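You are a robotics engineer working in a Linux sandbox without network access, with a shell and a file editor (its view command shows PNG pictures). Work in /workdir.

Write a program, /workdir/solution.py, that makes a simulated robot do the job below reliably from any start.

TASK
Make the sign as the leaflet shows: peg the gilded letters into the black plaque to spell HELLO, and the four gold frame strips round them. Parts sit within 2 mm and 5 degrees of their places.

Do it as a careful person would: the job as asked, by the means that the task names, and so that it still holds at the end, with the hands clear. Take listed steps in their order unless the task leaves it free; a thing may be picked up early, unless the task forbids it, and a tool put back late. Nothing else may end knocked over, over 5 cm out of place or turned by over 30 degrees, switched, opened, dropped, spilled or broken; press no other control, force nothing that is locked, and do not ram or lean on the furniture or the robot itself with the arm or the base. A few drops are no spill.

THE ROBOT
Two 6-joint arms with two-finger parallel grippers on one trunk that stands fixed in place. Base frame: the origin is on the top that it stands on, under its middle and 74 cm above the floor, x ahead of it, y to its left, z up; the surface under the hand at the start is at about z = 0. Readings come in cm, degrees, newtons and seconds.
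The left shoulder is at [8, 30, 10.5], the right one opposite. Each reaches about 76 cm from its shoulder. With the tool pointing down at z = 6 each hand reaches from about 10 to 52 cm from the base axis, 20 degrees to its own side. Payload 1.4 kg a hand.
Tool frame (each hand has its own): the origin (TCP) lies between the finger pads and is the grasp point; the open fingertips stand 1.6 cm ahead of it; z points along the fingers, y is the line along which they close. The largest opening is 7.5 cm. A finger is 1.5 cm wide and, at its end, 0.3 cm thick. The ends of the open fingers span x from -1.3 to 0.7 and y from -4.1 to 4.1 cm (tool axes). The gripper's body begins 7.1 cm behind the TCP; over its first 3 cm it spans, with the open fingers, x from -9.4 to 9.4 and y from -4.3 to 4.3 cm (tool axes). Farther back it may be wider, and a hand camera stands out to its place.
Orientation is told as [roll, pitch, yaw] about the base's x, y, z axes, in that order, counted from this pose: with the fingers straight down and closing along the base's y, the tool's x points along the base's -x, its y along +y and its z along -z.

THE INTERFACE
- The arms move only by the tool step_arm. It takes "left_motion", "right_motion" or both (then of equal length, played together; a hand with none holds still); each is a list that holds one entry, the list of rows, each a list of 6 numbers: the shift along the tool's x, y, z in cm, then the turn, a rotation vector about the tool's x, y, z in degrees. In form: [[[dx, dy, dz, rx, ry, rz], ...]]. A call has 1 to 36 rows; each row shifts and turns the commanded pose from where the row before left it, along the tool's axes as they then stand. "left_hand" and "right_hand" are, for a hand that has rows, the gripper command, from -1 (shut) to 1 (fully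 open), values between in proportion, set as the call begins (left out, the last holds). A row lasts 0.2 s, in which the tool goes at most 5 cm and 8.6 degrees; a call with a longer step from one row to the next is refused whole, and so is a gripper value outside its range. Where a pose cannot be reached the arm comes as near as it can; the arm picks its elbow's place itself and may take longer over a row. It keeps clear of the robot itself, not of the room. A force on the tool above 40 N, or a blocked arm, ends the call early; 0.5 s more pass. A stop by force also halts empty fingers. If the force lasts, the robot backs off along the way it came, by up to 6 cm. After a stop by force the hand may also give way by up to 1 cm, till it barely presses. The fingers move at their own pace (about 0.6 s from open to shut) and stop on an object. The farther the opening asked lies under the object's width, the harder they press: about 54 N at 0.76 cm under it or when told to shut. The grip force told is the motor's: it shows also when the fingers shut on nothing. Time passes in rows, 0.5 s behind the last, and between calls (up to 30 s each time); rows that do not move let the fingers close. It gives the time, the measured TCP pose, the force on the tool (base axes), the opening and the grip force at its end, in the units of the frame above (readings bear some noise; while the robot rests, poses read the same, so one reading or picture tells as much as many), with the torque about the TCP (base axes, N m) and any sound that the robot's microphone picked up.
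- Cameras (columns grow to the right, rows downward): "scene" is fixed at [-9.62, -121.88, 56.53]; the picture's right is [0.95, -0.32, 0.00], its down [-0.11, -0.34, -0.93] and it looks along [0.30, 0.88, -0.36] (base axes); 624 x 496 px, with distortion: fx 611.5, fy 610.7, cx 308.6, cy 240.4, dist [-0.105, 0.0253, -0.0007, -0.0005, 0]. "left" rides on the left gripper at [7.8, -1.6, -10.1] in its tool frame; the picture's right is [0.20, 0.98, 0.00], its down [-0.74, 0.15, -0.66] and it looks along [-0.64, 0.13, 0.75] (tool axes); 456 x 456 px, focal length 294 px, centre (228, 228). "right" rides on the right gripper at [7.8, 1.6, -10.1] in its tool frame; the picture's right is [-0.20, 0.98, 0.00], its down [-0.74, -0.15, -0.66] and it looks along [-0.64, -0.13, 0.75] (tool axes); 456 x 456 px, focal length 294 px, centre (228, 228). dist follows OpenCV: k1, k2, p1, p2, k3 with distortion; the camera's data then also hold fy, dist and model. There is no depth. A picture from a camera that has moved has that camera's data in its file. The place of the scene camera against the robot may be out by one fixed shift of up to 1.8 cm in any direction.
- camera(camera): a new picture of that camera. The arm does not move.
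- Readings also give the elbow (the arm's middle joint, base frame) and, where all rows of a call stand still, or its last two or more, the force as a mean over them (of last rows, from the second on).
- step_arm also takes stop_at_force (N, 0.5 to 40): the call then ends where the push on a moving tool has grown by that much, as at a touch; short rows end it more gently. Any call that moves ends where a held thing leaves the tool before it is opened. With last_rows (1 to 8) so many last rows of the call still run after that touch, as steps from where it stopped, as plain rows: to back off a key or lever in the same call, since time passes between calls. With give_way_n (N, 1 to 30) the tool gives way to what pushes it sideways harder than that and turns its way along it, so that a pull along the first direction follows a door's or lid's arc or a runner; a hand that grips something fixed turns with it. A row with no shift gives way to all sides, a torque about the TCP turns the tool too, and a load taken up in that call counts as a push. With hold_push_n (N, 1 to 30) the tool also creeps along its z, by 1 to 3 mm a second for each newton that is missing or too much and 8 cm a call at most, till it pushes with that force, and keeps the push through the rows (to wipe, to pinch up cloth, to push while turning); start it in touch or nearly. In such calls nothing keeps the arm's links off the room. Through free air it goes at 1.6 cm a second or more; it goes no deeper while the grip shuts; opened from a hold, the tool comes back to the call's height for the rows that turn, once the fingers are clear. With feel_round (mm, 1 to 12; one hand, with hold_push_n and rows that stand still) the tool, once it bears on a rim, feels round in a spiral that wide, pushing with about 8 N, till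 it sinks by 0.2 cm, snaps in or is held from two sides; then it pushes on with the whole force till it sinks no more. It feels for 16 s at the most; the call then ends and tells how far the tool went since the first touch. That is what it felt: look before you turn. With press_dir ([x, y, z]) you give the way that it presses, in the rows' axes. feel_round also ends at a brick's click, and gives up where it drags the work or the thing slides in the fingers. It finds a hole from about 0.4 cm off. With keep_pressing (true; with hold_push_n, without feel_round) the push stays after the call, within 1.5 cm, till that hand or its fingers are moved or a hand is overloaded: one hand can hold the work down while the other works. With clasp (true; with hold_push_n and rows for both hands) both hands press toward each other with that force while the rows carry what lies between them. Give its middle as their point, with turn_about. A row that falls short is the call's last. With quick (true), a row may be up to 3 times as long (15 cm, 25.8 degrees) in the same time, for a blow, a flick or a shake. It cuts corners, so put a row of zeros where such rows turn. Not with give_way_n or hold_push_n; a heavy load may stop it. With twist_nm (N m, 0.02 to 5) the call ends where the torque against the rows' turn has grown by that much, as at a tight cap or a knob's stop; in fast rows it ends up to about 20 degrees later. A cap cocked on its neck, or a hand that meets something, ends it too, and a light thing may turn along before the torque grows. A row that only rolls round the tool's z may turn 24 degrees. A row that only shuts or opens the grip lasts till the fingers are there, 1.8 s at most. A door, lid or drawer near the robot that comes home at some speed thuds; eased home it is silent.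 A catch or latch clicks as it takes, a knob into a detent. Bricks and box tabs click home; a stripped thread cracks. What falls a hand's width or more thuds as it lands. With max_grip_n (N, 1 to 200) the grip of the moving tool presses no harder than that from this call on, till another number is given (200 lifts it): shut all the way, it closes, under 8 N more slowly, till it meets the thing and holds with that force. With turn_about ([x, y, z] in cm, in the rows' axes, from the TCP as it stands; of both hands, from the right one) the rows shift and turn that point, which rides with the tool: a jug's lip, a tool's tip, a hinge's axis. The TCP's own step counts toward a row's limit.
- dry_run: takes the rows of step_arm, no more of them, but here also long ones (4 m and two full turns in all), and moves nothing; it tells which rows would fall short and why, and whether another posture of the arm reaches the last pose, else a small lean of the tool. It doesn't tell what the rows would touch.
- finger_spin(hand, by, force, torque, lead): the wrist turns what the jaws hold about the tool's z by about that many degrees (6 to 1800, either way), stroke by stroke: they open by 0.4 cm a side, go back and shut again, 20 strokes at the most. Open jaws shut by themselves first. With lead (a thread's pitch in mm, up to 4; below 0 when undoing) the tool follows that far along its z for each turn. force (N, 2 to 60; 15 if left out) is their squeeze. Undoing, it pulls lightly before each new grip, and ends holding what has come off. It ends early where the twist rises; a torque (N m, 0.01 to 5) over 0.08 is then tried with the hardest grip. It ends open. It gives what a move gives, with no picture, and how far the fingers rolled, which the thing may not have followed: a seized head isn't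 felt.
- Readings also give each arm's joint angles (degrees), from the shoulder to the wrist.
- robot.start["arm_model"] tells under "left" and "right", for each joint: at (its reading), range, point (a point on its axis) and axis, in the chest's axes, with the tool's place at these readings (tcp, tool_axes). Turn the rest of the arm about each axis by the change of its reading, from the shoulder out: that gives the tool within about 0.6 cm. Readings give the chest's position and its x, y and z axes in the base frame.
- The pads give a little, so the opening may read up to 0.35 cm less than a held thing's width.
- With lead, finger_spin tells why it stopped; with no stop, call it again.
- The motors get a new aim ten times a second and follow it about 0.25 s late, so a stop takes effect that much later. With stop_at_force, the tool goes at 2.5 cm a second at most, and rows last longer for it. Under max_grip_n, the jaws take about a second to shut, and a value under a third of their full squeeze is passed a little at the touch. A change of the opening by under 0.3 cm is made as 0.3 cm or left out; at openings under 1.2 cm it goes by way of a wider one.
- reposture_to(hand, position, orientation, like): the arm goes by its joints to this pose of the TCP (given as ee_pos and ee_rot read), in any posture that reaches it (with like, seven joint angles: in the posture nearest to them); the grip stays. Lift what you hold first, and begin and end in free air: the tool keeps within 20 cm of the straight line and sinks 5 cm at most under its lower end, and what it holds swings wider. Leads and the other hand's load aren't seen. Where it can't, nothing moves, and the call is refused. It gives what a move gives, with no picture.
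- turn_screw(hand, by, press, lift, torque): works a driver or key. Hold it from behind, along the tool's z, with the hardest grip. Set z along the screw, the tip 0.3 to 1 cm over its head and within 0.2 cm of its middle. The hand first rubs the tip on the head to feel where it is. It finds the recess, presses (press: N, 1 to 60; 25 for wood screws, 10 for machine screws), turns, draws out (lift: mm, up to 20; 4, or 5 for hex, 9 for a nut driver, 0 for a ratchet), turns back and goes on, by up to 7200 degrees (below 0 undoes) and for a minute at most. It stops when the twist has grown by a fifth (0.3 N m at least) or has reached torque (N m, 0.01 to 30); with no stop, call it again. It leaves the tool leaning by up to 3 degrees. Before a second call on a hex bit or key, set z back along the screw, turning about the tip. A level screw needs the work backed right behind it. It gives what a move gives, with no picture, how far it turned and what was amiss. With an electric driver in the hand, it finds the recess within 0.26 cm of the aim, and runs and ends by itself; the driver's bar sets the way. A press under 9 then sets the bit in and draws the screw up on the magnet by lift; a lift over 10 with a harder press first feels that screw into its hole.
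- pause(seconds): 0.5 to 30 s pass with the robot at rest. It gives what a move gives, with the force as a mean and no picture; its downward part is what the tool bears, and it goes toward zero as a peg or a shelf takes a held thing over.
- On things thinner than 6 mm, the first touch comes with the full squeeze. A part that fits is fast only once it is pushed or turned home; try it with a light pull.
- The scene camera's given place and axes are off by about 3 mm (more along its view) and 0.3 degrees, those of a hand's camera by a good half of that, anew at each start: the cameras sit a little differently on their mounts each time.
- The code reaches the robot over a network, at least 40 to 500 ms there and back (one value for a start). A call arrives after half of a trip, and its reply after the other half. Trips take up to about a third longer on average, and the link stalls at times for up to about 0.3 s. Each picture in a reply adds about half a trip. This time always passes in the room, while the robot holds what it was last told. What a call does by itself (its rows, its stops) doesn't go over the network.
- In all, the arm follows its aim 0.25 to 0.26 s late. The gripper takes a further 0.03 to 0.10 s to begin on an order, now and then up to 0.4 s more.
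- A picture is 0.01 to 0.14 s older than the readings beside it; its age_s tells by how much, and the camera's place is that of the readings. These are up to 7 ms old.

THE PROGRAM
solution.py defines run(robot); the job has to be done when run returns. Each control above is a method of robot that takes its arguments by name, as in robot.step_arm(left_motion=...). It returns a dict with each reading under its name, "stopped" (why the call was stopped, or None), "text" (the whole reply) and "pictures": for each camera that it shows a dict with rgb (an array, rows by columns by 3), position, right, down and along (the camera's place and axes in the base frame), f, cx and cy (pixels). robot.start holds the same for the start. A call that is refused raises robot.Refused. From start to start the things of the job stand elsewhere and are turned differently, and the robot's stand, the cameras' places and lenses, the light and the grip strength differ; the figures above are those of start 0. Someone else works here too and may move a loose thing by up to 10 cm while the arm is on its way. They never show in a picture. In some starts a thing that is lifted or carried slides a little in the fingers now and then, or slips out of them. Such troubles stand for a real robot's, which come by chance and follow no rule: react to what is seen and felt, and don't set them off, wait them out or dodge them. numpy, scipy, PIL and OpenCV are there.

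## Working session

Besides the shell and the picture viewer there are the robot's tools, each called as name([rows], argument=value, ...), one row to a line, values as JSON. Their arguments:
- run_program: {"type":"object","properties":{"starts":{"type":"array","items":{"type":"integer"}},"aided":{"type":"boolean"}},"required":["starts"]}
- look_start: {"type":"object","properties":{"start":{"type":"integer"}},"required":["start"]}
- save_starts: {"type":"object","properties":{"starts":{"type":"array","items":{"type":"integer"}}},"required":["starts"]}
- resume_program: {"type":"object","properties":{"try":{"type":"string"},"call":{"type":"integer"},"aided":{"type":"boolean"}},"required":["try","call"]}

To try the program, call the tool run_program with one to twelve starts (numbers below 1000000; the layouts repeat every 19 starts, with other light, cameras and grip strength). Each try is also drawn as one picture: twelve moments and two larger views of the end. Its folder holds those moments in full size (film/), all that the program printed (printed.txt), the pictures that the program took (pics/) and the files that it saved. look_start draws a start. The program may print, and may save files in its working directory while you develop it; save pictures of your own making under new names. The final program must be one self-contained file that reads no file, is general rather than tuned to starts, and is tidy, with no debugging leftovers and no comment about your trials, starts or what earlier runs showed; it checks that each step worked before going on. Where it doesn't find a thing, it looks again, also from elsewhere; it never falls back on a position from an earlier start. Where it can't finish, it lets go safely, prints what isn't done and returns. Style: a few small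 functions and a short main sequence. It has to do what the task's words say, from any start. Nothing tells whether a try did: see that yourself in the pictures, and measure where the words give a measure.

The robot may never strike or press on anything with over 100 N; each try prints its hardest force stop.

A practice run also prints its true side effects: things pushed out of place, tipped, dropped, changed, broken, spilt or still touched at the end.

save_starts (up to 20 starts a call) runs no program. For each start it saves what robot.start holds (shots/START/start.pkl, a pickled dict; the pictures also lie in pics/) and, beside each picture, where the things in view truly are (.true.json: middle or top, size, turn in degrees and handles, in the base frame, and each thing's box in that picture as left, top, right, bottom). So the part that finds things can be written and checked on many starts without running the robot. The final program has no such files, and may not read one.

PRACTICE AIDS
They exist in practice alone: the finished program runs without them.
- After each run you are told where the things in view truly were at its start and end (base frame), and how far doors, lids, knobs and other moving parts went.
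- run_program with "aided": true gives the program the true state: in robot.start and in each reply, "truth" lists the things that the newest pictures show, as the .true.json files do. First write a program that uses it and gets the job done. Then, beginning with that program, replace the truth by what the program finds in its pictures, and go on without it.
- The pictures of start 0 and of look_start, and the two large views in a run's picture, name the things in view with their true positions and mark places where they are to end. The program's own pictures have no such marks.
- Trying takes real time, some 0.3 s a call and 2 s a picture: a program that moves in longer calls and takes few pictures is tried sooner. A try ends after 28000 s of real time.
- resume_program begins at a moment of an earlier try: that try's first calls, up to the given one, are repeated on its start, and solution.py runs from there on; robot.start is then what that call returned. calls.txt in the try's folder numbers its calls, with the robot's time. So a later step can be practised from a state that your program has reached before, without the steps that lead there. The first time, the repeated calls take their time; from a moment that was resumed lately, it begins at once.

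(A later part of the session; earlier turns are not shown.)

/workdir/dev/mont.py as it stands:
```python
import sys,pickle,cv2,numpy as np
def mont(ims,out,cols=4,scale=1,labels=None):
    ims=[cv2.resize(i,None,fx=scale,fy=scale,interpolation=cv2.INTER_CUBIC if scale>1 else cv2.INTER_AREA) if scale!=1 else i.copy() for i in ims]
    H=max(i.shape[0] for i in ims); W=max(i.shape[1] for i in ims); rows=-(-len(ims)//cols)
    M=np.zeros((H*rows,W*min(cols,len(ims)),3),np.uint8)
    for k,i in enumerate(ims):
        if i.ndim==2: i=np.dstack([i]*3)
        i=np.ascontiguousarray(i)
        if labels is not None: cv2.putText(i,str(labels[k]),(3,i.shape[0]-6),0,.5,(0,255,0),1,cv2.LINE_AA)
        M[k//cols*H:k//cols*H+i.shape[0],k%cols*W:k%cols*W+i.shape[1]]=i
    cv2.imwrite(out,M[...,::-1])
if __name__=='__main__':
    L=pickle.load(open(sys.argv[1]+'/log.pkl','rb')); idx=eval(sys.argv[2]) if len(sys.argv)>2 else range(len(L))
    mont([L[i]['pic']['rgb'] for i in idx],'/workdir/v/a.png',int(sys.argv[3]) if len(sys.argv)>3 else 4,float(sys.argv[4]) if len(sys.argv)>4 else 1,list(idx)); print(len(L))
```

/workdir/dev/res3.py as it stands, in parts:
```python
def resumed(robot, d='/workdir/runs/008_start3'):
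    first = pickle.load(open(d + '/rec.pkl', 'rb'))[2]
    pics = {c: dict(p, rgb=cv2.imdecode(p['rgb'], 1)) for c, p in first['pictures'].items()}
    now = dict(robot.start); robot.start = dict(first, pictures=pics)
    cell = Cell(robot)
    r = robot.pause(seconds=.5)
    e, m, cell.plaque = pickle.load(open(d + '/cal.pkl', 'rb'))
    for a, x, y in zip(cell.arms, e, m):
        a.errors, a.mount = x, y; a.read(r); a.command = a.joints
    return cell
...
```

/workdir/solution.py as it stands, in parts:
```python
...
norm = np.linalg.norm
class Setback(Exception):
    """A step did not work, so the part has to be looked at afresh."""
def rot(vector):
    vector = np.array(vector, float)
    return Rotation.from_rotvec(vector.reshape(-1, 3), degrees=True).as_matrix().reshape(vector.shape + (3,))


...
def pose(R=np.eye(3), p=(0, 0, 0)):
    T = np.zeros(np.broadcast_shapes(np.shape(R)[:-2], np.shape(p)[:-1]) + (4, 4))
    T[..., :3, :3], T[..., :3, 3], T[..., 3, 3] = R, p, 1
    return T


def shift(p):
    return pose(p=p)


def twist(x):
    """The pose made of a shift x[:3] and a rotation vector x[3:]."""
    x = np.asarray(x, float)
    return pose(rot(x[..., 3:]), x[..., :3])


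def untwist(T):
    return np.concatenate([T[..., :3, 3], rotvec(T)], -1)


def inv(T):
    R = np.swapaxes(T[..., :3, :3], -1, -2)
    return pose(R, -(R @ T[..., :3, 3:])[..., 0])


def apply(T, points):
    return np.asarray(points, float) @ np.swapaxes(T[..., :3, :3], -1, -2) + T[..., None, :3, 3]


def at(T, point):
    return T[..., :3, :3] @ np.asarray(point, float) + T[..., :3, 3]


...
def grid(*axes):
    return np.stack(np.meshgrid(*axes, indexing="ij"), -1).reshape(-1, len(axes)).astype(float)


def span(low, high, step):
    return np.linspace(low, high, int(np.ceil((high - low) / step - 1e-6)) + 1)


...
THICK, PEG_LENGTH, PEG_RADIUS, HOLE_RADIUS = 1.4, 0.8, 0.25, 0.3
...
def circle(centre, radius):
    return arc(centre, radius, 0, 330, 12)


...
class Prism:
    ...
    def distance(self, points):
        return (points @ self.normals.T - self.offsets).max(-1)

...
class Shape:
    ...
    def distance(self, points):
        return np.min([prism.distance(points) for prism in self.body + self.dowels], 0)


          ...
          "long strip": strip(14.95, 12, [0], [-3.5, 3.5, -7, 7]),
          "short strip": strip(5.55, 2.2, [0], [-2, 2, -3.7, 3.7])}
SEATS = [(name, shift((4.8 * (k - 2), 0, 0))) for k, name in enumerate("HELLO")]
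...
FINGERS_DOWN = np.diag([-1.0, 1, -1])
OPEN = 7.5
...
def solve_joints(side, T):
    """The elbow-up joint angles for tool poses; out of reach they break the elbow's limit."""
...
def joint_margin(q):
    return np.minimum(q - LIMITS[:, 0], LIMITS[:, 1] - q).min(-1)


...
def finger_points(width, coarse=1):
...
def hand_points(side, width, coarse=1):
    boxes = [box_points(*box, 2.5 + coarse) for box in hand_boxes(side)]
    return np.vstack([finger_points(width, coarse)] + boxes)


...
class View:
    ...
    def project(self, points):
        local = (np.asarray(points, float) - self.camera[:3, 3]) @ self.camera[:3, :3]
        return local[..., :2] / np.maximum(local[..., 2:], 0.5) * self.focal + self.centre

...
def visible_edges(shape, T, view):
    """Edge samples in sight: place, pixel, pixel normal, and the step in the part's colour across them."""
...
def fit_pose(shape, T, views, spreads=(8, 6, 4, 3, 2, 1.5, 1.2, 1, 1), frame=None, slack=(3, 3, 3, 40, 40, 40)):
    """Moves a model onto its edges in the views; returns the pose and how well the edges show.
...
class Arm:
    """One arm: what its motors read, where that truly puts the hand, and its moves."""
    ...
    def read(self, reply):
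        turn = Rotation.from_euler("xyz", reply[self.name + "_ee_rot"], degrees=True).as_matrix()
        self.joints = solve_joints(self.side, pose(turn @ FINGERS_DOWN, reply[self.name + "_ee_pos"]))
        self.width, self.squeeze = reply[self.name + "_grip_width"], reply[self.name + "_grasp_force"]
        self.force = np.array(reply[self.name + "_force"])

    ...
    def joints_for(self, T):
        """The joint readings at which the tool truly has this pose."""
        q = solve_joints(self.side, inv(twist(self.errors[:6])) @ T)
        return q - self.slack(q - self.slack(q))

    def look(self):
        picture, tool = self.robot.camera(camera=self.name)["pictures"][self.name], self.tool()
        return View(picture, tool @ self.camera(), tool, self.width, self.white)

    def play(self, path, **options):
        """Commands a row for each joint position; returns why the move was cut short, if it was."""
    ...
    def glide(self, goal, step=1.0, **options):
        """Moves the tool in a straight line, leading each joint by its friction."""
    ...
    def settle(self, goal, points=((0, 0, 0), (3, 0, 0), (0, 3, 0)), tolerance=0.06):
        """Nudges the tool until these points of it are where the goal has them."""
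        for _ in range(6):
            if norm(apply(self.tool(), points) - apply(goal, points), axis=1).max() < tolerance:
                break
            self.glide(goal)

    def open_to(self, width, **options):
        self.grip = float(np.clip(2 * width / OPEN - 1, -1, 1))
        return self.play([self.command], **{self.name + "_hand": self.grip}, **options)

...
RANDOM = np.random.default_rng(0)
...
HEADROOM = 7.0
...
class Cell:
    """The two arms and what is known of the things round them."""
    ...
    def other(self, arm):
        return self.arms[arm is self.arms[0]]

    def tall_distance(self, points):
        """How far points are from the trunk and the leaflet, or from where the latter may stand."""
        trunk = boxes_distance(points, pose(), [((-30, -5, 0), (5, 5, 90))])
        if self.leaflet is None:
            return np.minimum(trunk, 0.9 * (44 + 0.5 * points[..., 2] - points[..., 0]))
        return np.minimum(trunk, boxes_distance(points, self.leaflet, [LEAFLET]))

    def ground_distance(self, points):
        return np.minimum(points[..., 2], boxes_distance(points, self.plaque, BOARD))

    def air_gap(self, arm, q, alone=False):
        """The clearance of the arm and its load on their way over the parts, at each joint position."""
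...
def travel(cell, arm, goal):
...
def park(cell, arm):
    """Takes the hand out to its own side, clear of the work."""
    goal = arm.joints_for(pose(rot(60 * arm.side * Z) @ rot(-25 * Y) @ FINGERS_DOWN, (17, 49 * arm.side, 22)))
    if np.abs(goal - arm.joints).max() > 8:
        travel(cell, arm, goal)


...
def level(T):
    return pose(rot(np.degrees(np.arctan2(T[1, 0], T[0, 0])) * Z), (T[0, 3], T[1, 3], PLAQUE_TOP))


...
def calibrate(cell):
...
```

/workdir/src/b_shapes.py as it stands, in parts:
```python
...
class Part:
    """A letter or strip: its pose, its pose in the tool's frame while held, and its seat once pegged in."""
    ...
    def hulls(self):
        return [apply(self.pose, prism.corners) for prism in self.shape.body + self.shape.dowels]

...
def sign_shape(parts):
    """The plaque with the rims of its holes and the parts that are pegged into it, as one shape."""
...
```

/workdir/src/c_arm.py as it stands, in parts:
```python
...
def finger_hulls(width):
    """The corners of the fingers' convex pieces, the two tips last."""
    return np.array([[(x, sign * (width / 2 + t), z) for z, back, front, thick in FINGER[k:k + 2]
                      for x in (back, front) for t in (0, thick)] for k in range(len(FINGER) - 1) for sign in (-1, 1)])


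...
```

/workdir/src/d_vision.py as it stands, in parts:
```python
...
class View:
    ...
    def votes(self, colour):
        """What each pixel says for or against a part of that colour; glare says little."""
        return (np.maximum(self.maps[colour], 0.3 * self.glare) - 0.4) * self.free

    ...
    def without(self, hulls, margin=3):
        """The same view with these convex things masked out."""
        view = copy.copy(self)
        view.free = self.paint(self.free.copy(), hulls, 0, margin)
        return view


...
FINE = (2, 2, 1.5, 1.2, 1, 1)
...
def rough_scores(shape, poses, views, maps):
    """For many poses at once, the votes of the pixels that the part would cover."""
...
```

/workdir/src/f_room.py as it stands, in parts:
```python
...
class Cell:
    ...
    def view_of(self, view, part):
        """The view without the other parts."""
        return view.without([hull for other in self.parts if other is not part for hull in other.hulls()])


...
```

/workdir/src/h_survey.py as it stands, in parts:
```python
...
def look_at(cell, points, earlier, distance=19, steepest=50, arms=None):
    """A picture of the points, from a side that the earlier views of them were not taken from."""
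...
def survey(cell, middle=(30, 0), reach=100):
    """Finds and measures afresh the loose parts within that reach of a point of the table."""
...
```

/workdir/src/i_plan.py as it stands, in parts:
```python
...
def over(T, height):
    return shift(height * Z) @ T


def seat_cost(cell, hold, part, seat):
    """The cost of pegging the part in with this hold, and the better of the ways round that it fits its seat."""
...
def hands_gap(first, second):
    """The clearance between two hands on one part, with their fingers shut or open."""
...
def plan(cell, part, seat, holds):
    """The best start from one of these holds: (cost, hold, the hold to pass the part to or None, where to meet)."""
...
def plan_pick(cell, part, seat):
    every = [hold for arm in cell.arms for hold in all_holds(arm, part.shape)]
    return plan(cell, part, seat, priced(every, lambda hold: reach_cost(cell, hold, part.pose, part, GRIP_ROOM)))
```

```bash
cd /workdir && cat > src/j_handle.py <<'EOF'
# ---------------------------------------------------------------------------------------- handling


def sure(fit):
    return fit.clarity > 0.42 and fit.showing > 0.6


def clear_of_parts(arm, tool):
    """The tool pose raised till the hand and its load pass over everything on the table."""
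    points = apply(tool, hand_points(arm.side, OPEN, 3))
    if arm.load:
        points = np.vstack([points, apply(tool @ arm.load.in_hand, arm.load.shape.corners)])
    return over(tool, max(HEADROOM - points[:, 2].min(), 0))


def go_over(cell, arm, tool):
    travel(cell, arm, arm.joints_for(clear_of_parts(arm, tool)))


def let_go(arm):
    """Opens the fingers a little and draws the hand back and up."""
    width, arm.load = arm.width + 0.15, None
    arm.open_to(width + RELEASE_ROOM)
    back_off(arm)


def back_off(arm):
    arm.glide(arm.tool() @ shift(-STANDOFF * Z), 1.5)
    arm.glide(clear_of_parts(arm, arm.tool()), 2)


def sight_part(cell, arm, part, T):
    """The pose of a part that is expected near T, by a picture from where the hand is."""
    view, giver = cell.view_of(arm.look(), part), cell.other(arm)
    if giver.load:
        view = view.without(apply(giver.tool(), finger_hulls(giver.width)[-2:]), 2)
    fit = fit_pose(part.shape, T, [view], slack=(0.15, 0.15, 0.15, 1.5, 1.5, 1.5))
    log('sight', untwist(shift(-T[:3, 3]) @ fit.pose @ pose(T[:3, :3].T)), fit.clarity.round(2), round(fit.showing, 2)); snap('sight', view, part.shape, fit.pose)  # DEV
    if not sure(fit):
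        raise Setback(f"the {part.name} is not where it was")
    return fit.pose


def grasp(cell, hold, part):
    """Closes in on the part by sight and grips it."""
    arm, T = hold.arm, part.pose
    arm.open_to(hold.width + GRIP_ROOM)
    try:
        for back in (STANDOFF, 2.5):
            arm.glide(T @ hold.tool @ shift(-back * Z))
            T = sight_part(cell, arm, part, T)
        if arm.glide(T @ hold.tool, 0.7, stop_at_force=18):
            raise Setback("the fingers met something")
        arm.settle(T @ hold.tool, tolerance=0.15)
        arm.open_to(0)
        log('gripped', hold.width, arm.width, arm.squeeze, untwist(inv(T @ hold.tool) @ arm.tool()), arm.force)  # DEV
        if abs(arm.width + 0.1 - hold.width) > 0.4:
            raise Setback(f"the fingers missed the {part.name}")
    except Setback:
        arm.open_to(hold.width + GRIP_ROOM)
        back_off(arm)
        raise
    arm.load, part.in_hand, part.width = part, inv(hold.tool), arm.width


def check_hold(cell, arm, views=None):
    """Measures how the part sits in the fingers, where it may have slid."""
    part, frame = arm.load, arm.tool() @ shift(Z)
    if arm.width < part.width - 0.6:
        arm.load = None
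        raise Setback(f"the {part.name} slipped out of the fingers")
    views = views or [cell.view_of(arm.look(), part)]
    slack = (0.3, 0.05, 0.15, 1, 3, 1.5)
    fit = fit_pose(part.shape, part.pose, views, (4, 3, 2, 1.5, 1.2, 1, 1), frame, slack)
    if fit.clarity < 0.5 or fit.showing < 0.8:
        moves = RANDOM.normal(0, 1, (2000, 6)) * (0.7, 0, 0.5, 0, 100 / part.shape.length, 0)
        poses = frame @ twist(moves) @ inv(frame) @ part.pose
        scores = rough_scores(part.shape, poses, views, [view.votes(part.shape.colour) for view in views])
        fits = [fit_pose(part.shape, T, views, frame=frame, slack=slack) for T in poses[np.argsort(-scores)[:6]]]
        fit = max([fit] + fits, key=lambda fit: fit.evidence @ (0.1, 1))
    log('in hand', untwist(inv(frame) @ fit.pose @ inv(part.pose) @ frame), fit.clarity.round(2), round(fit.showing, 2)); snap('hand', views[-1], part.shape, fit.pose)  # DEV
    if not sure(fit):
        put_down(cell, arm)
        raise Setback(f"it is not clear how the {part.name} sits in the fingers")
    part.pose, part.in_hand = fit.pose, inv(arm.tool()) @ fit.pose


def pick(cell, hold, part):
    arm = hold.arm
    park(cell, cell.other(arm))
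    go_over(cell, arm, part.pose @ hold.tool @ shift(-STANDOFF * Z))
    grasp(cell, hold, part)
    part.seat = None
    arm.glide(clear_of_parts(arm, arm.tool()))
    check_hold(cell, arm)


def hand_over(cell, giving, taking, T):
    giver, taker, part = giving.arm, taking.arm, giving.arm.load
    park(cell, taker)
    travel(cell, giver, giver.joints_for(T @ giving.tool))
    check_hold(cell, giver)
    if hands_gap(giving._replace(tool=inv(part.in_hand)), taking) < 0.25:
        return
    travel(cell, taker, taker.joints_for(part.pose @ taking.tool @ shift(-STANDOFF * Z)))
    grasp(cell, taking, part)
    let_go(giver)
    park(cell, giver)
    check_hold(cell, taker)


def put_down(cell, arm):
    """Lays what the hand holds on a free spot of the table."""
    part = arm.load
    tools = pose(rot(np.arange(0, 360, 30)[:, None] * Z) @ FINGERS_DOWN,
                 grid(span(14, 50, 4), arm.side * span(0, 48, 4), [0])[:, None]).reshape(-1, 4, 4)
    load = np.vstack([apply(part.in_hand, part.shape.skin), finger_points(OPEN)])
    tools[:, 2, 3] = load[:, 2].max() + 1.5
    q = solve_joints(arm.side, tools)
    for tool in tools[np.argsort(np.abs(q - arm.joints).max(1) + 1000 * (joint_margin(q) < 12))]:
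        points = apply(tool, load)
        if (cell.ground_distance(points * (1, 1, 0) + Z).min() > 0.99 and cell.tall_distance(points).min() > 4
                and all(other.distance(points).min() > 2.5 for other in cell.parts if other is not part)
                and cell.air_gap(arm, arm.joints_for(tool[None]), alone=True, headroom=-3)[0] > 2):
            park(cell, cell.other(arm))
            go_over(cell, arm, tool)
            arm.glide(tool)
            arm.glide(over(tool, -1.6), 0.3, stop_at_force=8)
            return let_go(arm)
    raise Setback("there is no free spot on the table")


# ----------------------------------------------------------------------------------------- pegging

HOVER = PEG_LENGTH + 0.3


def sight_sign(cell, view, part, seat, guess):
    """The plaque's pose as this view has it, by its edges, its holes and the parts in it near that seat."""
    shape = sign_shape([other for other in cell.parts if other is not part])
    view, guess = view.without(part.hulls(), 4), level(guess)
    frame, slack = guess @ seat, (0.2, 0.2, 0.04, 0.15, 0.15, 0.5)
    fit = fit_pose(shape, guess, [view], FINE, frame, slack)
    if fit.clarity < 0.45:
        starts = guess @ shift(grid([-0.3, 0, 0.3], [-0.3, 0, 0.3], [0]))
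        fit = max((fit_pose(shape, T, [view], FINE, frame, slack) for T in starts), key=lambda fit: fit.evidence[0])
    log('  sign', untwist(inv(cell.plaque @ seat) @ fit.pose @ seat), fit.clarity.round(2), fit.evidence.round(), round(fit.showing, 2)); snap('sign', view, shape, fit.pose, at(frame, 0 * Z))  # DEV
    if fit.clarity < 0.3:
        raise Setback("the plaque is not where it was")
    return fit.pose


def peg_misses(part, T, seat):
    """How far each peg of a part with the pose T is from its place, both in the plaque's frame."""
    return apply(T, part.shape.pegs) - apply(seat, part.shape.pegs)


def side_view(cell, part, seat, sign, earlier, arms=None):
    """A picture of the seat from a fresh side, with its camera placed so that the plaque is at `sign`."""
    pegs = apply(cell.plaque @ seat, part.shape.pegs)
    if part.shape.length > 20:
        turn = len(earlier) % 2 if arms is None else np.argmax(pegs[:, 1] * arms[0].side)
        pegs = pegs[[turn]]
    view = look_at(cell, (pegs[:, None] + grid([-2.5, 2.5], [-2.5, 2.5], [1.5])).reshape(-1, 3), earlier, arms=arms)
    view.camera = sign @ inv(sight_sign(cell, view, part, shift(at(inv(cell.plaque), pegs.mean(0))), cell.plaque)) @ view.camera
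    return cell.view_of(view, part)


def line_up(cell, arm, part, seat, sign, offset, tolerance):
    """Steers the part by sight to that offset from its seat; returns the plaque's pose as the arm has it."""
    for _ in range(6):
        arm.glide(sign @ seat @ shift(offset) @ inv(part.in_hand))
        view = arm.look()
        check_hold(cell, arm, [cell.view_of(view, part)])
        sign = sight_sign(cell, view, part, seat, sign)
        misses = peg_misses(part, inv(sign) @ part.pose, seat @ shift(offset))
        log('line up', misses.ravel(), arm.force)  # DEV
        if norm(misses * (1, 1, 0.3), axis=1).max() < tolerance:
            break
    return sign


def peg_in(cell, arm, part, seat):
    """Lowers the pegs into their holes, feeling for them where they miss, and pushes the part home."""
    def height():
        misses = peg_misses(part, inv(sign) @ part.pose, seat)
        log('  at', misses.ravel(), arm.force)  # DEV
        return misses[:, 2].mean()

    park(cell, cell.other(arm))
    go_over(cell, arm, cell.plaque @ seat @ inv(part.in_hand))
    outward = 0.4 * Y * (part.name == "short strip")
    sign = line_up(cell, arm, part, seat, cell.plaque, outward + 2.5 * Z, 0.2)
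    if part.shape.length > 20:
        own = cell.view_of(arm.look(), part)
        check_hold(cell, arm, [own, side_view(cell, part, seat, sign, [own], [cell.other(arm)])])
    arm.glide(sign @ seat @ shift(outward + HOVER * Z) @ inv(part.in_hand))
    for _ in range(3):
        sign = line_up(cell, arm, part, seat, sign, HOVER * Z, 0.06)
        down = (-arm.tool()[2, :3]).tolist()
        arm.glide(sign @ seat @ shift(-0.15 * Z) @ inv(part.in_hand), 0.3, stop_at_force=10)
        if height() > 0.25:
            arm.play([arm.command], hold_push_n=8, feel_round=4, press_dir=down)
        if height() < 0.25:
            arm.glide(over(arm.tool(), -0.8), 0.2, stop_at_force=15)
            height()  # DEV
            part.pose = cell.plaque @ seat
            return let_go(arm)
    arm.glide(clear_of_parts(arm, arm.tool()))
    raise Setback(f"the pegs of the {part.name} do not find their holes")


def measure_seated(cell, part, seat):
    """Measures a part that should be in its seat, from several sides; returns how far its pegs are off."""
    views = []
    for _ in range(4 if part.shape.length > 20 else 2):
        views.append(side_view(cell, part, seat, cell.plaque, views))
    starts = cell.plaque @ seat @ shift(np.outer([0, PEG_LENGTH], Z))
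    fit = max((fit_pose(part.shape, T, views, (3, 2, 1.5, 1.2, 1, 1)) for T in starts), key=lambda fit: fit.evidence[0])
    part.pose = fit.pose
    misses = peg_misses(part, inv(cell.plaque) @ fit.pose, seat)
    log('seated', part.name, misses.ravel(), fit.clarity.round(2), round(fit.showing, 2)); snap('seated', views[-1], part.shape, fit.pose)  # DEV
    if not sure(fit):
        raise Setback(f"the {part.name} is not in its place")
    return misses


EOF
cat > src/k_main.py <<'EOF'
# --------------------------------------------------------------------------------------------- job


def choose(cell, name, seat):
    """The loose part of that name that is best to use, and the hold to pick it up with."""
    ways = [(plan_pick(cell, part, seat), part) for part in cell.parts if part.name == name and part.seat is None]
    (cost, hold, _, _), part = min(ways, key=lambda way: way[0][0], default=((np.inf, None, None, None), None))
    if hold is None:
        raise Setback(f"no {name} is in sight and in reach")
    log('chosen', name, hold.arm.name, round(cost, 1), untwist(hold.tool), hold.width, 'part', untwist(part.pose))  # DEV
    return part, hold


def holder(cell):
    return next((arm for arm in cell.arms if arm.load), None)


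def install(cell, name, seat):
    """Takes a part of that name to the seat, from hand to hand if need be, pegs it in and checks it."""
    if holder(cell) is None:
        part, hold = choose(cell, name, seat)
        pick(cell, hold, part)
    for _ in range(5):
        arm = holder(cell)
        part = arm.load
        _, hold, taking, T = plan(cell, part, seat, [Hold(arm, inv(part.in_hand), part.width + 0.1, 0)])
        if hold is None:
            break
        if taking is None:
            seat = seat_cost(cell, hold, part, seat)[1]
            checkpoint(cell, 'peg')  # DEV
            peg_in(cell, arm, part, seat)
            if np.abs(measure_seated(cell, part, seat)).max() > 0.2:
                raise Setback(f"the {name} is not home")
            part.seat, part.pose = seat, cell.plaque @ seat
            return
        log('handover', taking.arm.name, untwist(taking.tool), taking.width, untwist(T), hands_gap(hold, taking))  # DEV
        checkpoint(cell, 'hand')  # DEV
        hand_over(cell, hold, taking, T)
    put_down(cell, holder(cell))
    raise Setback(f"there is no way to the seat with this hold on the {name}")


def run(robot):
    cell = resumed(robot)  # DEV
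    if cell is None:  # DEV
        cell = Cell(robot)  # DEV
        calibrate(cell)  # DEV
        checkpoint(cell, 'calibrated')  # DEV
    if not cell.parts:  # DEV
        survey(cell)  # DEV
    for name, seat in SEATS:
        if any(part.seat is not None and norm((part.seat - seat)[:3, 3]) < 1 for part in cell.parts):
            continue
        checkpoint(cell, name)  # DEV
        try:
            install(cell, name, seat)
        except Setback as setback:
            log('SETBACK', setback); print(name, setback)  # DEV
            return
    for arm in cell.arms:
        park(cell, arm)
EOF
cat > dev/hook.py <<'EOF'


# ---- development only
import pickle, time, traceback, os, glob
np.set_printoptions(precision=2, suppress=True, linewidth=190)
_LOG = open('log.txt', 'w')
_T = [0.0, 0]
RESUME = None
def log(*a): print(f'[{_T[1]} {_T[0]:.0f}]', *a, file=_LOG, flush=True)
def snap(tag, view, shape, T, centre=None):
    os.makedirs('snap', exist_ok=True)
    half = 80 if shape.length < 8 else 150
    c = np.clip(view.project(at(T, shape.middle) if centre is None else centre).round().astype(int), half, 455 - half); k = 200 / half
    im = np.clip((view.rgb / 255.) ** .7 * 280, 0, 255).astype(np.uint8)[c[1] - half:c[1] + half, c[0] - half:c[0] + half]
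    im = cv2.resize(im, (400, 400), interpolation=cv2.INTER_CUBIC)
    for p in visible_edges(shape, T, view)[1]:
        cv2.circle(im, tuple((((p - c + half + .5) * k - .5) * 4).round().astype(int)), 3, (0, 255, 0), -1, cv2.LINE_AA, 2)
    cv2.putText(im, f'{_T[1]} {tag}', (4, 16), 0, .55, (255, 255, 0), 1, cv2.LINE_AA)
    cv2.imwrite(f'snap/{_T[1]:04d}_{tag}.jpg', im[..., ::-1])
def checkpoint(cell, tag):
    log('== checkpoint', tag)
    arms = [{k: v for k, v in a.__dict__.items() if k not in ('robot', 'load')} | {'load': cell.parts.index(a.load) if a.load else None} for a in cell.arms]
    parts = [{k: v for k, v in p.__dict__.items() if k != 'shape'} for p in cell.parts]
    rest = {k: v for k, v in cell.__dict__.items() if k not in ('arms', 'parts')}
    pickle.dump((arms, parts, rest), open(f'cp_{_T[1]}.pkl', 'wb'))
def restore(robot, file):
    arms, parts, rest = pickle.load(open(file, 'rb'))
    cell = Cell.__new__(Cell); cell.__dict__.update(rest); cell.parts, cell.arms = [], []
    for p in parts:
        cell.parts.append(Part(p['name'], p['pose'])); cell.parts[-1].__dict__.update(p)
    for a in arms:
        arm = Arm.__new__(Arm); arm.__dict__.update(a); arm.robot = robot; arm.load = None if a['load'] is None else cell.parts[a['load']]; cell.arms.append(arm)
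    return cell
def resumed(robot):
    if RESUME:
        _T[1] = RESUME[1]
        return restore(robot, f'/workdir/runs/{RESUME[0]}/cp_{RESUME[1]}.pkl')
class Recorder:
    def __init__(s, robot):
        s.robot, s.start, s.Refused = robot, robot.start, robot.Refused
        s.file = open('rec.pkl', 'wb'); s.put('start', {}, robot.start); s.last = robot.start
    def put(s, name, kw, reply):
        reply = dict(reply)
        reply['pictures'] = {c: dict(p, rgb=cv2.imencode('.png', p['rgb'])[1]) for c, p in (reply.get('pictures') or {}).items()}
        pickle.dump((name, kw, reply), s.file); s.file.flush()
    def __getattr__(s, name):
        def call(**kw):
            try: reply = getattr(s.robot, name)(**kw)
            except s.Refused as e:
                s.put(name, kw, {'refused': str(e)}); log('REFUSED', name, e); raise
            s.put(name, kw, reply); _T[0] = reply.get('t', _T[0]); _T[1] += 1; s.last = reply
            if reply.get('stopped'): log('  stopped:', reply['stopped'])
            if 'feel_round' in kw: log('  felt:', [l for l in reply['text'].split('\n') if 'first touch' in l or 'feel' in l][:2])
            return reply
        return call
_run = run
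def run(robot):
    t = time.process_time()
    try: _run(Recorder(robot))
    except Exception:
        log(traceback.format_exc()); print(traceback.format_exc()[-700:])
    log('cpu', round(time.process_time() - t))
EOF
cat > dev/build.sh <<'EOF'
#!/bin/bash
# [R="dir call"] dev/build.sh [experiment.py] : src/* + experiment + recorder -> solution.py  (R = resume from a checkpoint)
cd /workdir; cat src/*.py "$@" dev/hook.py > solution.py
if [ -n "$R" ]; then set -- $R; echo "RESUME = ('$1', $2)" >> solution.py; fi
python -m py_compile solution.py && wc -l solution.py
EOF
cat >> dev/lib.py <<'EOF'
def snap(*a): pass
def checkpoint(*a): pass
_h=open('/workdir/dev/hook.py').read(); exec(_h[_h.index('def restore'):_h.index('def resumed')])
EOF
dev/build.sh; df -h /workdir | tail -1
```

```text
1642 solution.py
/dev/vda        252G  2.1G   80G   3% /
```

run_program(starts=[3])

```text
start 3: the program ran to its end; ended at 657 s after 311 calls; force stops 0; side effects: none; picture: runs/013_start3/film.png
truly, at the start (base frame, cm): gilded letter middle [29.4, -38.3, 2.2], turned 124.0 degrees; gilded letter middle [20.3, 24.5, 1.1], turned 165.0 degrees; gilded letter middle [51.7, 20.5, 1.1], turned -80.0 degrees; gilded letter middle [27.8, 34.6, 1.1], turned 101.0 degrees; gilded letter middle [36.3, 35.6, 1.1], turned -151.0 degrees; long frame strip middle [40.7, -5.0, 2.4], turned -90.0 degrees; long frame strip middle [45.5, -5.0, 2.4], turned 90.0 degrees; short frame strip middle [37.2, -43.5, 1.3], turned 136.0 degrees; short frame strip middle [37.6, -23.9, 1.7], turned 161.0 degrees; black sign plaque middle [30.1, -5.0, 1.8], turned -90.0 degrees; sign project board middle [35.7, -5.0, 1.1], turned -90.0 degrees; sign leaflet middle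 [61.5, -7.7, 13.3], turned -93.0 degrees; thread spool middle [65.7, 62.0, 2.2], turned 90.0 degrees
truly, at the end (base frame, cm): gilded letter middle [30.1, 4.6, 2.7], turned 90.0 degrees; gilded letter middle [14.2, -15.5, 1.1], turned -64.0 degrees; gilded letter middle [51.7, 20.5, 1.1], turned -80.0 degrees; gilded letter middle [27.8, 34.6, 1.1], turned 101.0 degrees; gilded letter middle [36.3, 35.6, 1.1], turned -151.0 degrees; long frame strip middle [40.7, -5.0, 2.4], turned -90.0 degrees; long frame strip middle [45.5, -5.0, 2.4], turned 90.0 degrees; short frame strip middle [37.2, -43.5, 1.3], turned 136.0 degrees; short frame strip middle [37.6, -23.9, 1.7], turned 161.0 degrees; black sign plaque middle [30.1, -5.0, 1.8], turned -90.0 degrees; sign project board middle [35.7, -5.0, 1.1], turned -90.0 degrees
solution.py:578: RuntimeWarning: divide by zero encountered in divide
  pixels = np.stack([x, y], -1) * (view.focal / z[..., None]) + view.centre.astype(np.float32)
E it is not clear how the E sits in the fingers
```

```bash
cd /workdir && cat runs/013_start3/log.txt | cut -c1-200; ls runs/013_start3/snap; cat dev/mont.py
```

```text
[57 133] == checkpoint calibrated
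[94 214] inspect O [  36.24   35.31    0.76   -1.42   -0.4  -151.2 ] 55 [('E', 42), ('E', 41)] 0.61 0.98
[100 224] inspect L [ 27.57  34.44   0.88  19.28  -1.44 101.14] 37 [('L', 16), ('O', 6)] 0.57 0.97
[106 236] inspect E [ 20.06  24.3    0.95  19.27   9.08 164.35] 60 [('E', 48), ('H', 43)] 0.55 0.98
[110 243] inspect E [ 20.02  24.31   0.96  19.54   9.41 164.3 ] 98 [('E', 78), ('O', 68)] 0.55 0.98
[114 252] inspect E [ 20.02  24.29   0.95  19.47   9.61 164.36] 134 [('E', 107), ('H', 94)] 0.56 0.97
[120 265] inspect L [ 51.68  20.01   0.87  -2.54 -18.15 -78.37] 34 [('H', 6), ('H', 1)] 0.55 0.91
[130 288] inspect long strip [ 45.45  -5.33   1.96   2.34  -1.42 -90.02] 32 [('lo', 28)] 0.52 0.84
[140 316] inspect long strip [ 45.42  -5.33   1.96   0.76  -0.56 -90.19] 85 [('lo', 80)] 0.52 0.78
[150 338] inspect long strip [ 45.43  -5.39   1.89   0.82  -1.11 -90.15] 144 [('lo', 137)] 0.53 0.74
[160 362] inspect long strip [40.53 -5.4   2.1  -0.89 -0.88 89.7 ] 29 [('lo', 27)] 0.54 0.77
[170 384] inspect long strip [40.55 -5.38  2.03 -1.51 -1.48 89.85] 84 [('lo', 79)] 0.54 0.79
[180 412] inspect long strip [40.53 -5.41  2.03 -1.29 -1.22 89.86] 131 [('lo', 121)] 0.5 0.73
[187 427] inspect short strip [ 37.18 -24.49   1.63 -85.99  14.81 -15.72] 38 [('sh', 34)] 0.43 0.8
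[191 436] inspect short strip [ 37.21 -24.49   1.58 -86.23  14.95 -15.61] 60 [('sh', 52)] 0.4 0.78
[195 442] inspect short strip [ 37.27 -24.5    1.52 -86.8   15.01 -15.59] 81 [('sh', 71)] 0.37 0.78
[201 453] inspect H [ 29.12 -38.69   1.94  -0.65  -0.01 -55.68] 47 [('H', 30), ('L', 25)] 0.54 0.87
[205 462] inspect H [ 29.13 -38.69   1.9   -0.21  -0.08 -55.77] 87 [('O', 60), ('H', 58)] 0.56 0.91
[211 474] inspect short strip [ 37.15 -43.69   1.26  95.12 -32.41 -38.43] 39 [('sh', 34)] 0.52 0.73
[215 482] inspect short strip [ 37.14 -43.66   1.19  94.12 -31.85 -38.7 ] 58 [('sh', 48)] 0.48 0.71
[219 491] inspect short strip [ 37.18 -43.67   1.19  93.5  -31.54 -38.87] 84 [('sh', 67)] 0.47 0.72
[219 491] == checkpoint H
[219 491] chosen H right 5.8 [   0.     -0.35    2.   -119.27  119.27   15.7 ] 3.6 part [ 29.13 -38.69   1.9   -0.21  -0.08 -55.77]
[223 497] sight [-0.03 -0.03  0.05  0.48 -0.01 -0.1 ] 0.53 0.98
[225 499] sight [-0.01  0.1   0.   -0.21  0.08  0.06] 0.57 0.98
[227 502] gripped 3.6 3.5 51.7 [ 0.04  0.1   0.09  0.2  -0.02  0.25] [ 1.7 -1.4  5.1]
[229 505] in hand [-0.07 -0.05  0.05  0.86 -0.84 -0.41] 0.45 0.95
[229 505] == checkpoint peg
[232 511] in hand [ 0.08  0.01 -0.11 -0.2   0.54  0.04] 0.51 0.98
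[232 511]   sign [ 0.1  -0.04 -0.12  0.01  0.05 -0.1 ] 0.45 [ 48. 136.] 0.95
[232 511] line up [-0.08 -0.21  0.   -0.07 -0.21  0.05] [-0.6 -0.1  0.8]
[234 512] in hand [ 0.01  0.   -0.02 -0.11 -0.01 -0.03] 0.51 0.99
[234 512]   sign [ 0.07 -0.07 -0.02  0.05  0.07  0.02] 0.55 [ 69. 137.] 0.95
[234 512] line up [ 0.13 -0.02 -0.24  0.1  -0.04 -0.22] [4.7 5.3 0. ]
[237 515] in hand [-0.02 -0.    0.04 -0.14  0.06  0.14] 0.47 0.99
[237 515]   sign [ 0.08 -0.08 -0.11 -0.02  0.07  0.17] 0.54 [ 63. 126.] 0.94
[237 515] line up [0.04 0.09 0.   0.05 0.09 0.01] [-2.7 -5.  -0.6]
[239 517] in hand [-0.01 -0.    0.01  0.12  0.04  0.04] 0.49 0.99
[239 517]   sign [ 0.01 -0.16 -0.1  -0.01  0.11  0.14] 0.54 [ 63. 126.] 0.94
[239 517] line up [ 0.02  0.11 -0.02  0.02  0.12 -0.01] [-4.1 -5.1 -0.3]
[241 518] in hand [-0.01 -0.    0.01 -0.02 -0.17 -0.05] 0.49 0.99
[241 518]   sign [ 0.01 -0.16 -0.05  0.    0.14  0.11] 0.54 [ 65. 126.] 0.94
[241 518] line up [-0.02  0.08 -0.01 -0.02  0.08 -0.02] [1.3 1.2 0.1]
[243 520] in hand [ 0.   -0.    0.   -0.05  0.29  0.1 ] 0.47 0.99
[243 520]   sign [-0.   -0.2  -0.06 -0.07  0.14  0.17] 0.52 [ 59. 123.] 0.94
[243 520] line up [-0.08 -0.07 -0.03 -0.1  -0.08 -0.01] [2.1 2.3 1.1]
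[245 521] in hand [ 0.   -0.   -0.    0.03  0.01  0.08] 0.48 1.0
[245 521]   sign [ 0.03 -0.09 -0.04  0.    0.11  0.1 ] 0.52 [ 58. 121.] 0.94
[245 521] line up [ 0.07 -0.17 -0.15  0.05 -0.18 -0.12] [1.9 2.2 0.1]
[247 523] in hand [ 0.    0.   -0.   -0.01  0.04 -0.07] 0.49 0.99
[247 523]   sign [ 0.07 -0.1  -0.02  0.01  0.11  0.11] 0.53 [ 61. 123.] 0.94
[247 523] line up [-0.03 -0.06 -0.01 -0.03 -0.05 -0.  ] [ 0.2  0.3 -2.8]
[248 525]   at [-0.04  0.06 -0.05 -0.03  0.07 -0.07] [-0.2 -0.2  1.2]
[248 525]   at [-0.04  0.06 -0.05 -0.03  0.07 -0.07] [-0.2 -0.2  1.2]
[249 527]   at [-0.01  0.02 -0.19 -0.    0.03 -0.24] [ 2.3  2.  16.6]
[255 539]   sign [ 0.06 -0.04  0.02 -0.01 -0.11 -0.01] 0.7 [96. 70.] 0.72
[257 542]   sign [-0.07  0.01 -0.07 -0.03 -0.03 -0.03] 0.73 [69. 60.] 0.97
[257 542] seated H [ 0.02 -0.    0.14  0.03  0.01  0.2 ] 0.55 0.81
[257 542] == checkpoint E
[257 542] chosen E right 22.1 [  0.     2.71   1.46 100.84 100.84 -41.77] 3.6 part [ 20.02  24.29   0.95  19.47   9.61 164.36]
[262 563] sight [ 0.   -0.27 -0.23  0.02  0.37  0.1 ] 0.57 0.97
[264 565] sight [-0.23  0.05  0.01  0.14 -0.09 -0.17] 0.58 0.86
[269 571] gripped 3.6 3.53 52.3 [-0.01 -0.02 -0.   -0.22 -0.03  0.1 ] [-0.5  0.8 -0.8]
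[271 574] in hand [-0.19 -0.03  0.16  0.11  6.83  0.33] 0.59 0.96
[271 574] handover left [  0.    -1.82   0.22  11.77  11.77 -89.44] 3.6 [ 31.87   2.37  12.69 108.32   9.87  43.06] 1.3650588669556447
[271 574] == checkpoint hand
[273 587] in hand [-0.01 -0.01 -0.01  0.15 -0.28 -1.58] 0.55 1.0
[277 594] sight [ 0.27 -0.02 -0.05 -4.28 -0.88 -1.98] 0.54 0.89
[279 596] sight [ 0.08 -0.08 -0.03 -1.3   0.51 -0.03] 0.54 0.91
[282 602] gripped 3.6 3.53 52.0 [-0.02 -0.07  0.02  0.07 -0.08 -0.09] [0.8 0.1 0.4]
[287 609] in hand [-0.16  0.05  0.3   1.72 -3.07 -0.96] 0.54 0.88
[287 609] handover right [  0.35   0.     2.   178.46   0.   -23.49] 5 [ 21.59   0.38  23.88  90.37 -20.49   4.74] 0.7436177728127754
[287 609] == checkpoint hand
[289 613] in hand [-0.1  -0.04  0.15  0.08 -2.5  -0.57] 0.55 0.96
[293 623] sight [-0.28  0.01  0.24 -0.29  0.71  0.9 ] 0.55 0.97
[295 625] sight [ 0.01  0.   -0.   -0.89 -0.34  0.13] 0.53 0.97
[297 628] gripped 5 4.9 52.0 [ 0.   -0.01  0.06 -0.13  0.26  0.46] [ 1.8 -0.7 -0.2]
[302 638] in hand [-0.22 -0.33 -0.06 -0.41 -0.78  0.26] 0.43 0.96
[302 638] == checkpoint peg
[305 646] in hand [-0.01 -0.04  0.   -0.52 -0.35  0.43] 0.36 0.99
[311 657] SETBACK it is not clear how the E sits in the fingers
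[311 657] cpu 60
0223_sight.jpg
0225_sight.jpg
0229_hand.jpg
0232_hand.jpg
0232_sign.jpg
0234_hand.jpg
0234_sign.jpg
0237_hand.jpg
0237_sign.jpg
0239_hand.jpg
0239_sign.jpg
0241_hand.jpg
0241_sign.jpg
0243_hand.jpg
0243_sign.jpg
0245_hand.jpg
0245_sign.jpg
0247_hand.jpg
0247_sign.jpg
0255_sign.jpg
0257_seated.jpg
0257_sign.jpg
0262_sight.jpg
0264_sight.jpg
0271_hand.jpg
0273_hand.jpg
0277_sight.jpg
0279_sight.jpg
0287_hand.jpg
0289_hand.jpg
0293_sight.jpg
0295_sight.jpg
0302_hand.jpg
0305_hand.jpg
import sys,pickle,cv2,numpy as np
def mont(ims,out,cols=4,scale=1,labels=None):
    ims=[cv2.resize(i,None,fx=scale,fy=scale,interpolation=cv2.INTER_CUBIC if scale>1 else cv2.INTER_AREA) if scale!=1 else i.copy() for i in ims]
    H=max(i.shape[0] for i in ims); W=max(i.shape[1] for i in ims); rows=-(-len(ims)//cols)
    M=np.zeros((H*rows,W*min(cols,len(ims)),3),np.uint8)
    for k,i in enumerate(ims):
        if i.ndim==2: i=np.dstack([i]*3)
        i=np.ascontiguousarray(i)
        if labels is not None: cv2.putText(i,str(labels[k]),(3,i.shape[0]-6),0,.5,(0,255,0),1,cv2.LINE_AA)
        M[k//cols*H:k//cols*H+i.shape[0],k%cols*W:k%cols*W+i.shape[1]]=i
    cv2.imwrite(out,M[...,::-1])
if __name__=='__main__':
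    L=pickle.load(open(sys.argv[1]+'/log.pkl','rb')); idx=eval(sys.argv[2]) if len(sys.argv)>2 else range(len(L))
    mont([L[i]['pic']['rgb'] for i in idx],'/workdir/v/a.png',int(sys.argv[3]) if len(sys.argv)>3 else 4,float(sys.argv[4]) if len(sys.argv)>4 else 1,list(idx)); print(len(L))
```

```bash
cd /workdir && cat > dev/sn.py <<'EOF'
import sys,glob,cv2
sys.path.insert(0,'/workdir/dev')
from mont import mont
d=glob.glob(f'/workdir/runs/{sys.argv[1]}*')[0] if '_' not in sys.argv[1] else glob.glob(f"/workdir/runs/{sys.argv[1].replace('_','_start')}")[0]
fs=[f for a in sys.argv[2:] for f in sorted(glob.glob(f"{d}/snap/{int(a.rstrip('abcdefghijklmnopqrstuvwxyz')):04d}_{a.lstrip('0123456789')}*"))]
mont([cv2.imread(f)[...,::-1] for f in fs],'/workdir/v/a.png',4 if len(fs)>6 else 3 if len(fs)!=4 else 2)
EOF
python dev/sn.py 013 229 247 257 271 277 287 293 302 305
```

```text
(no output)
```

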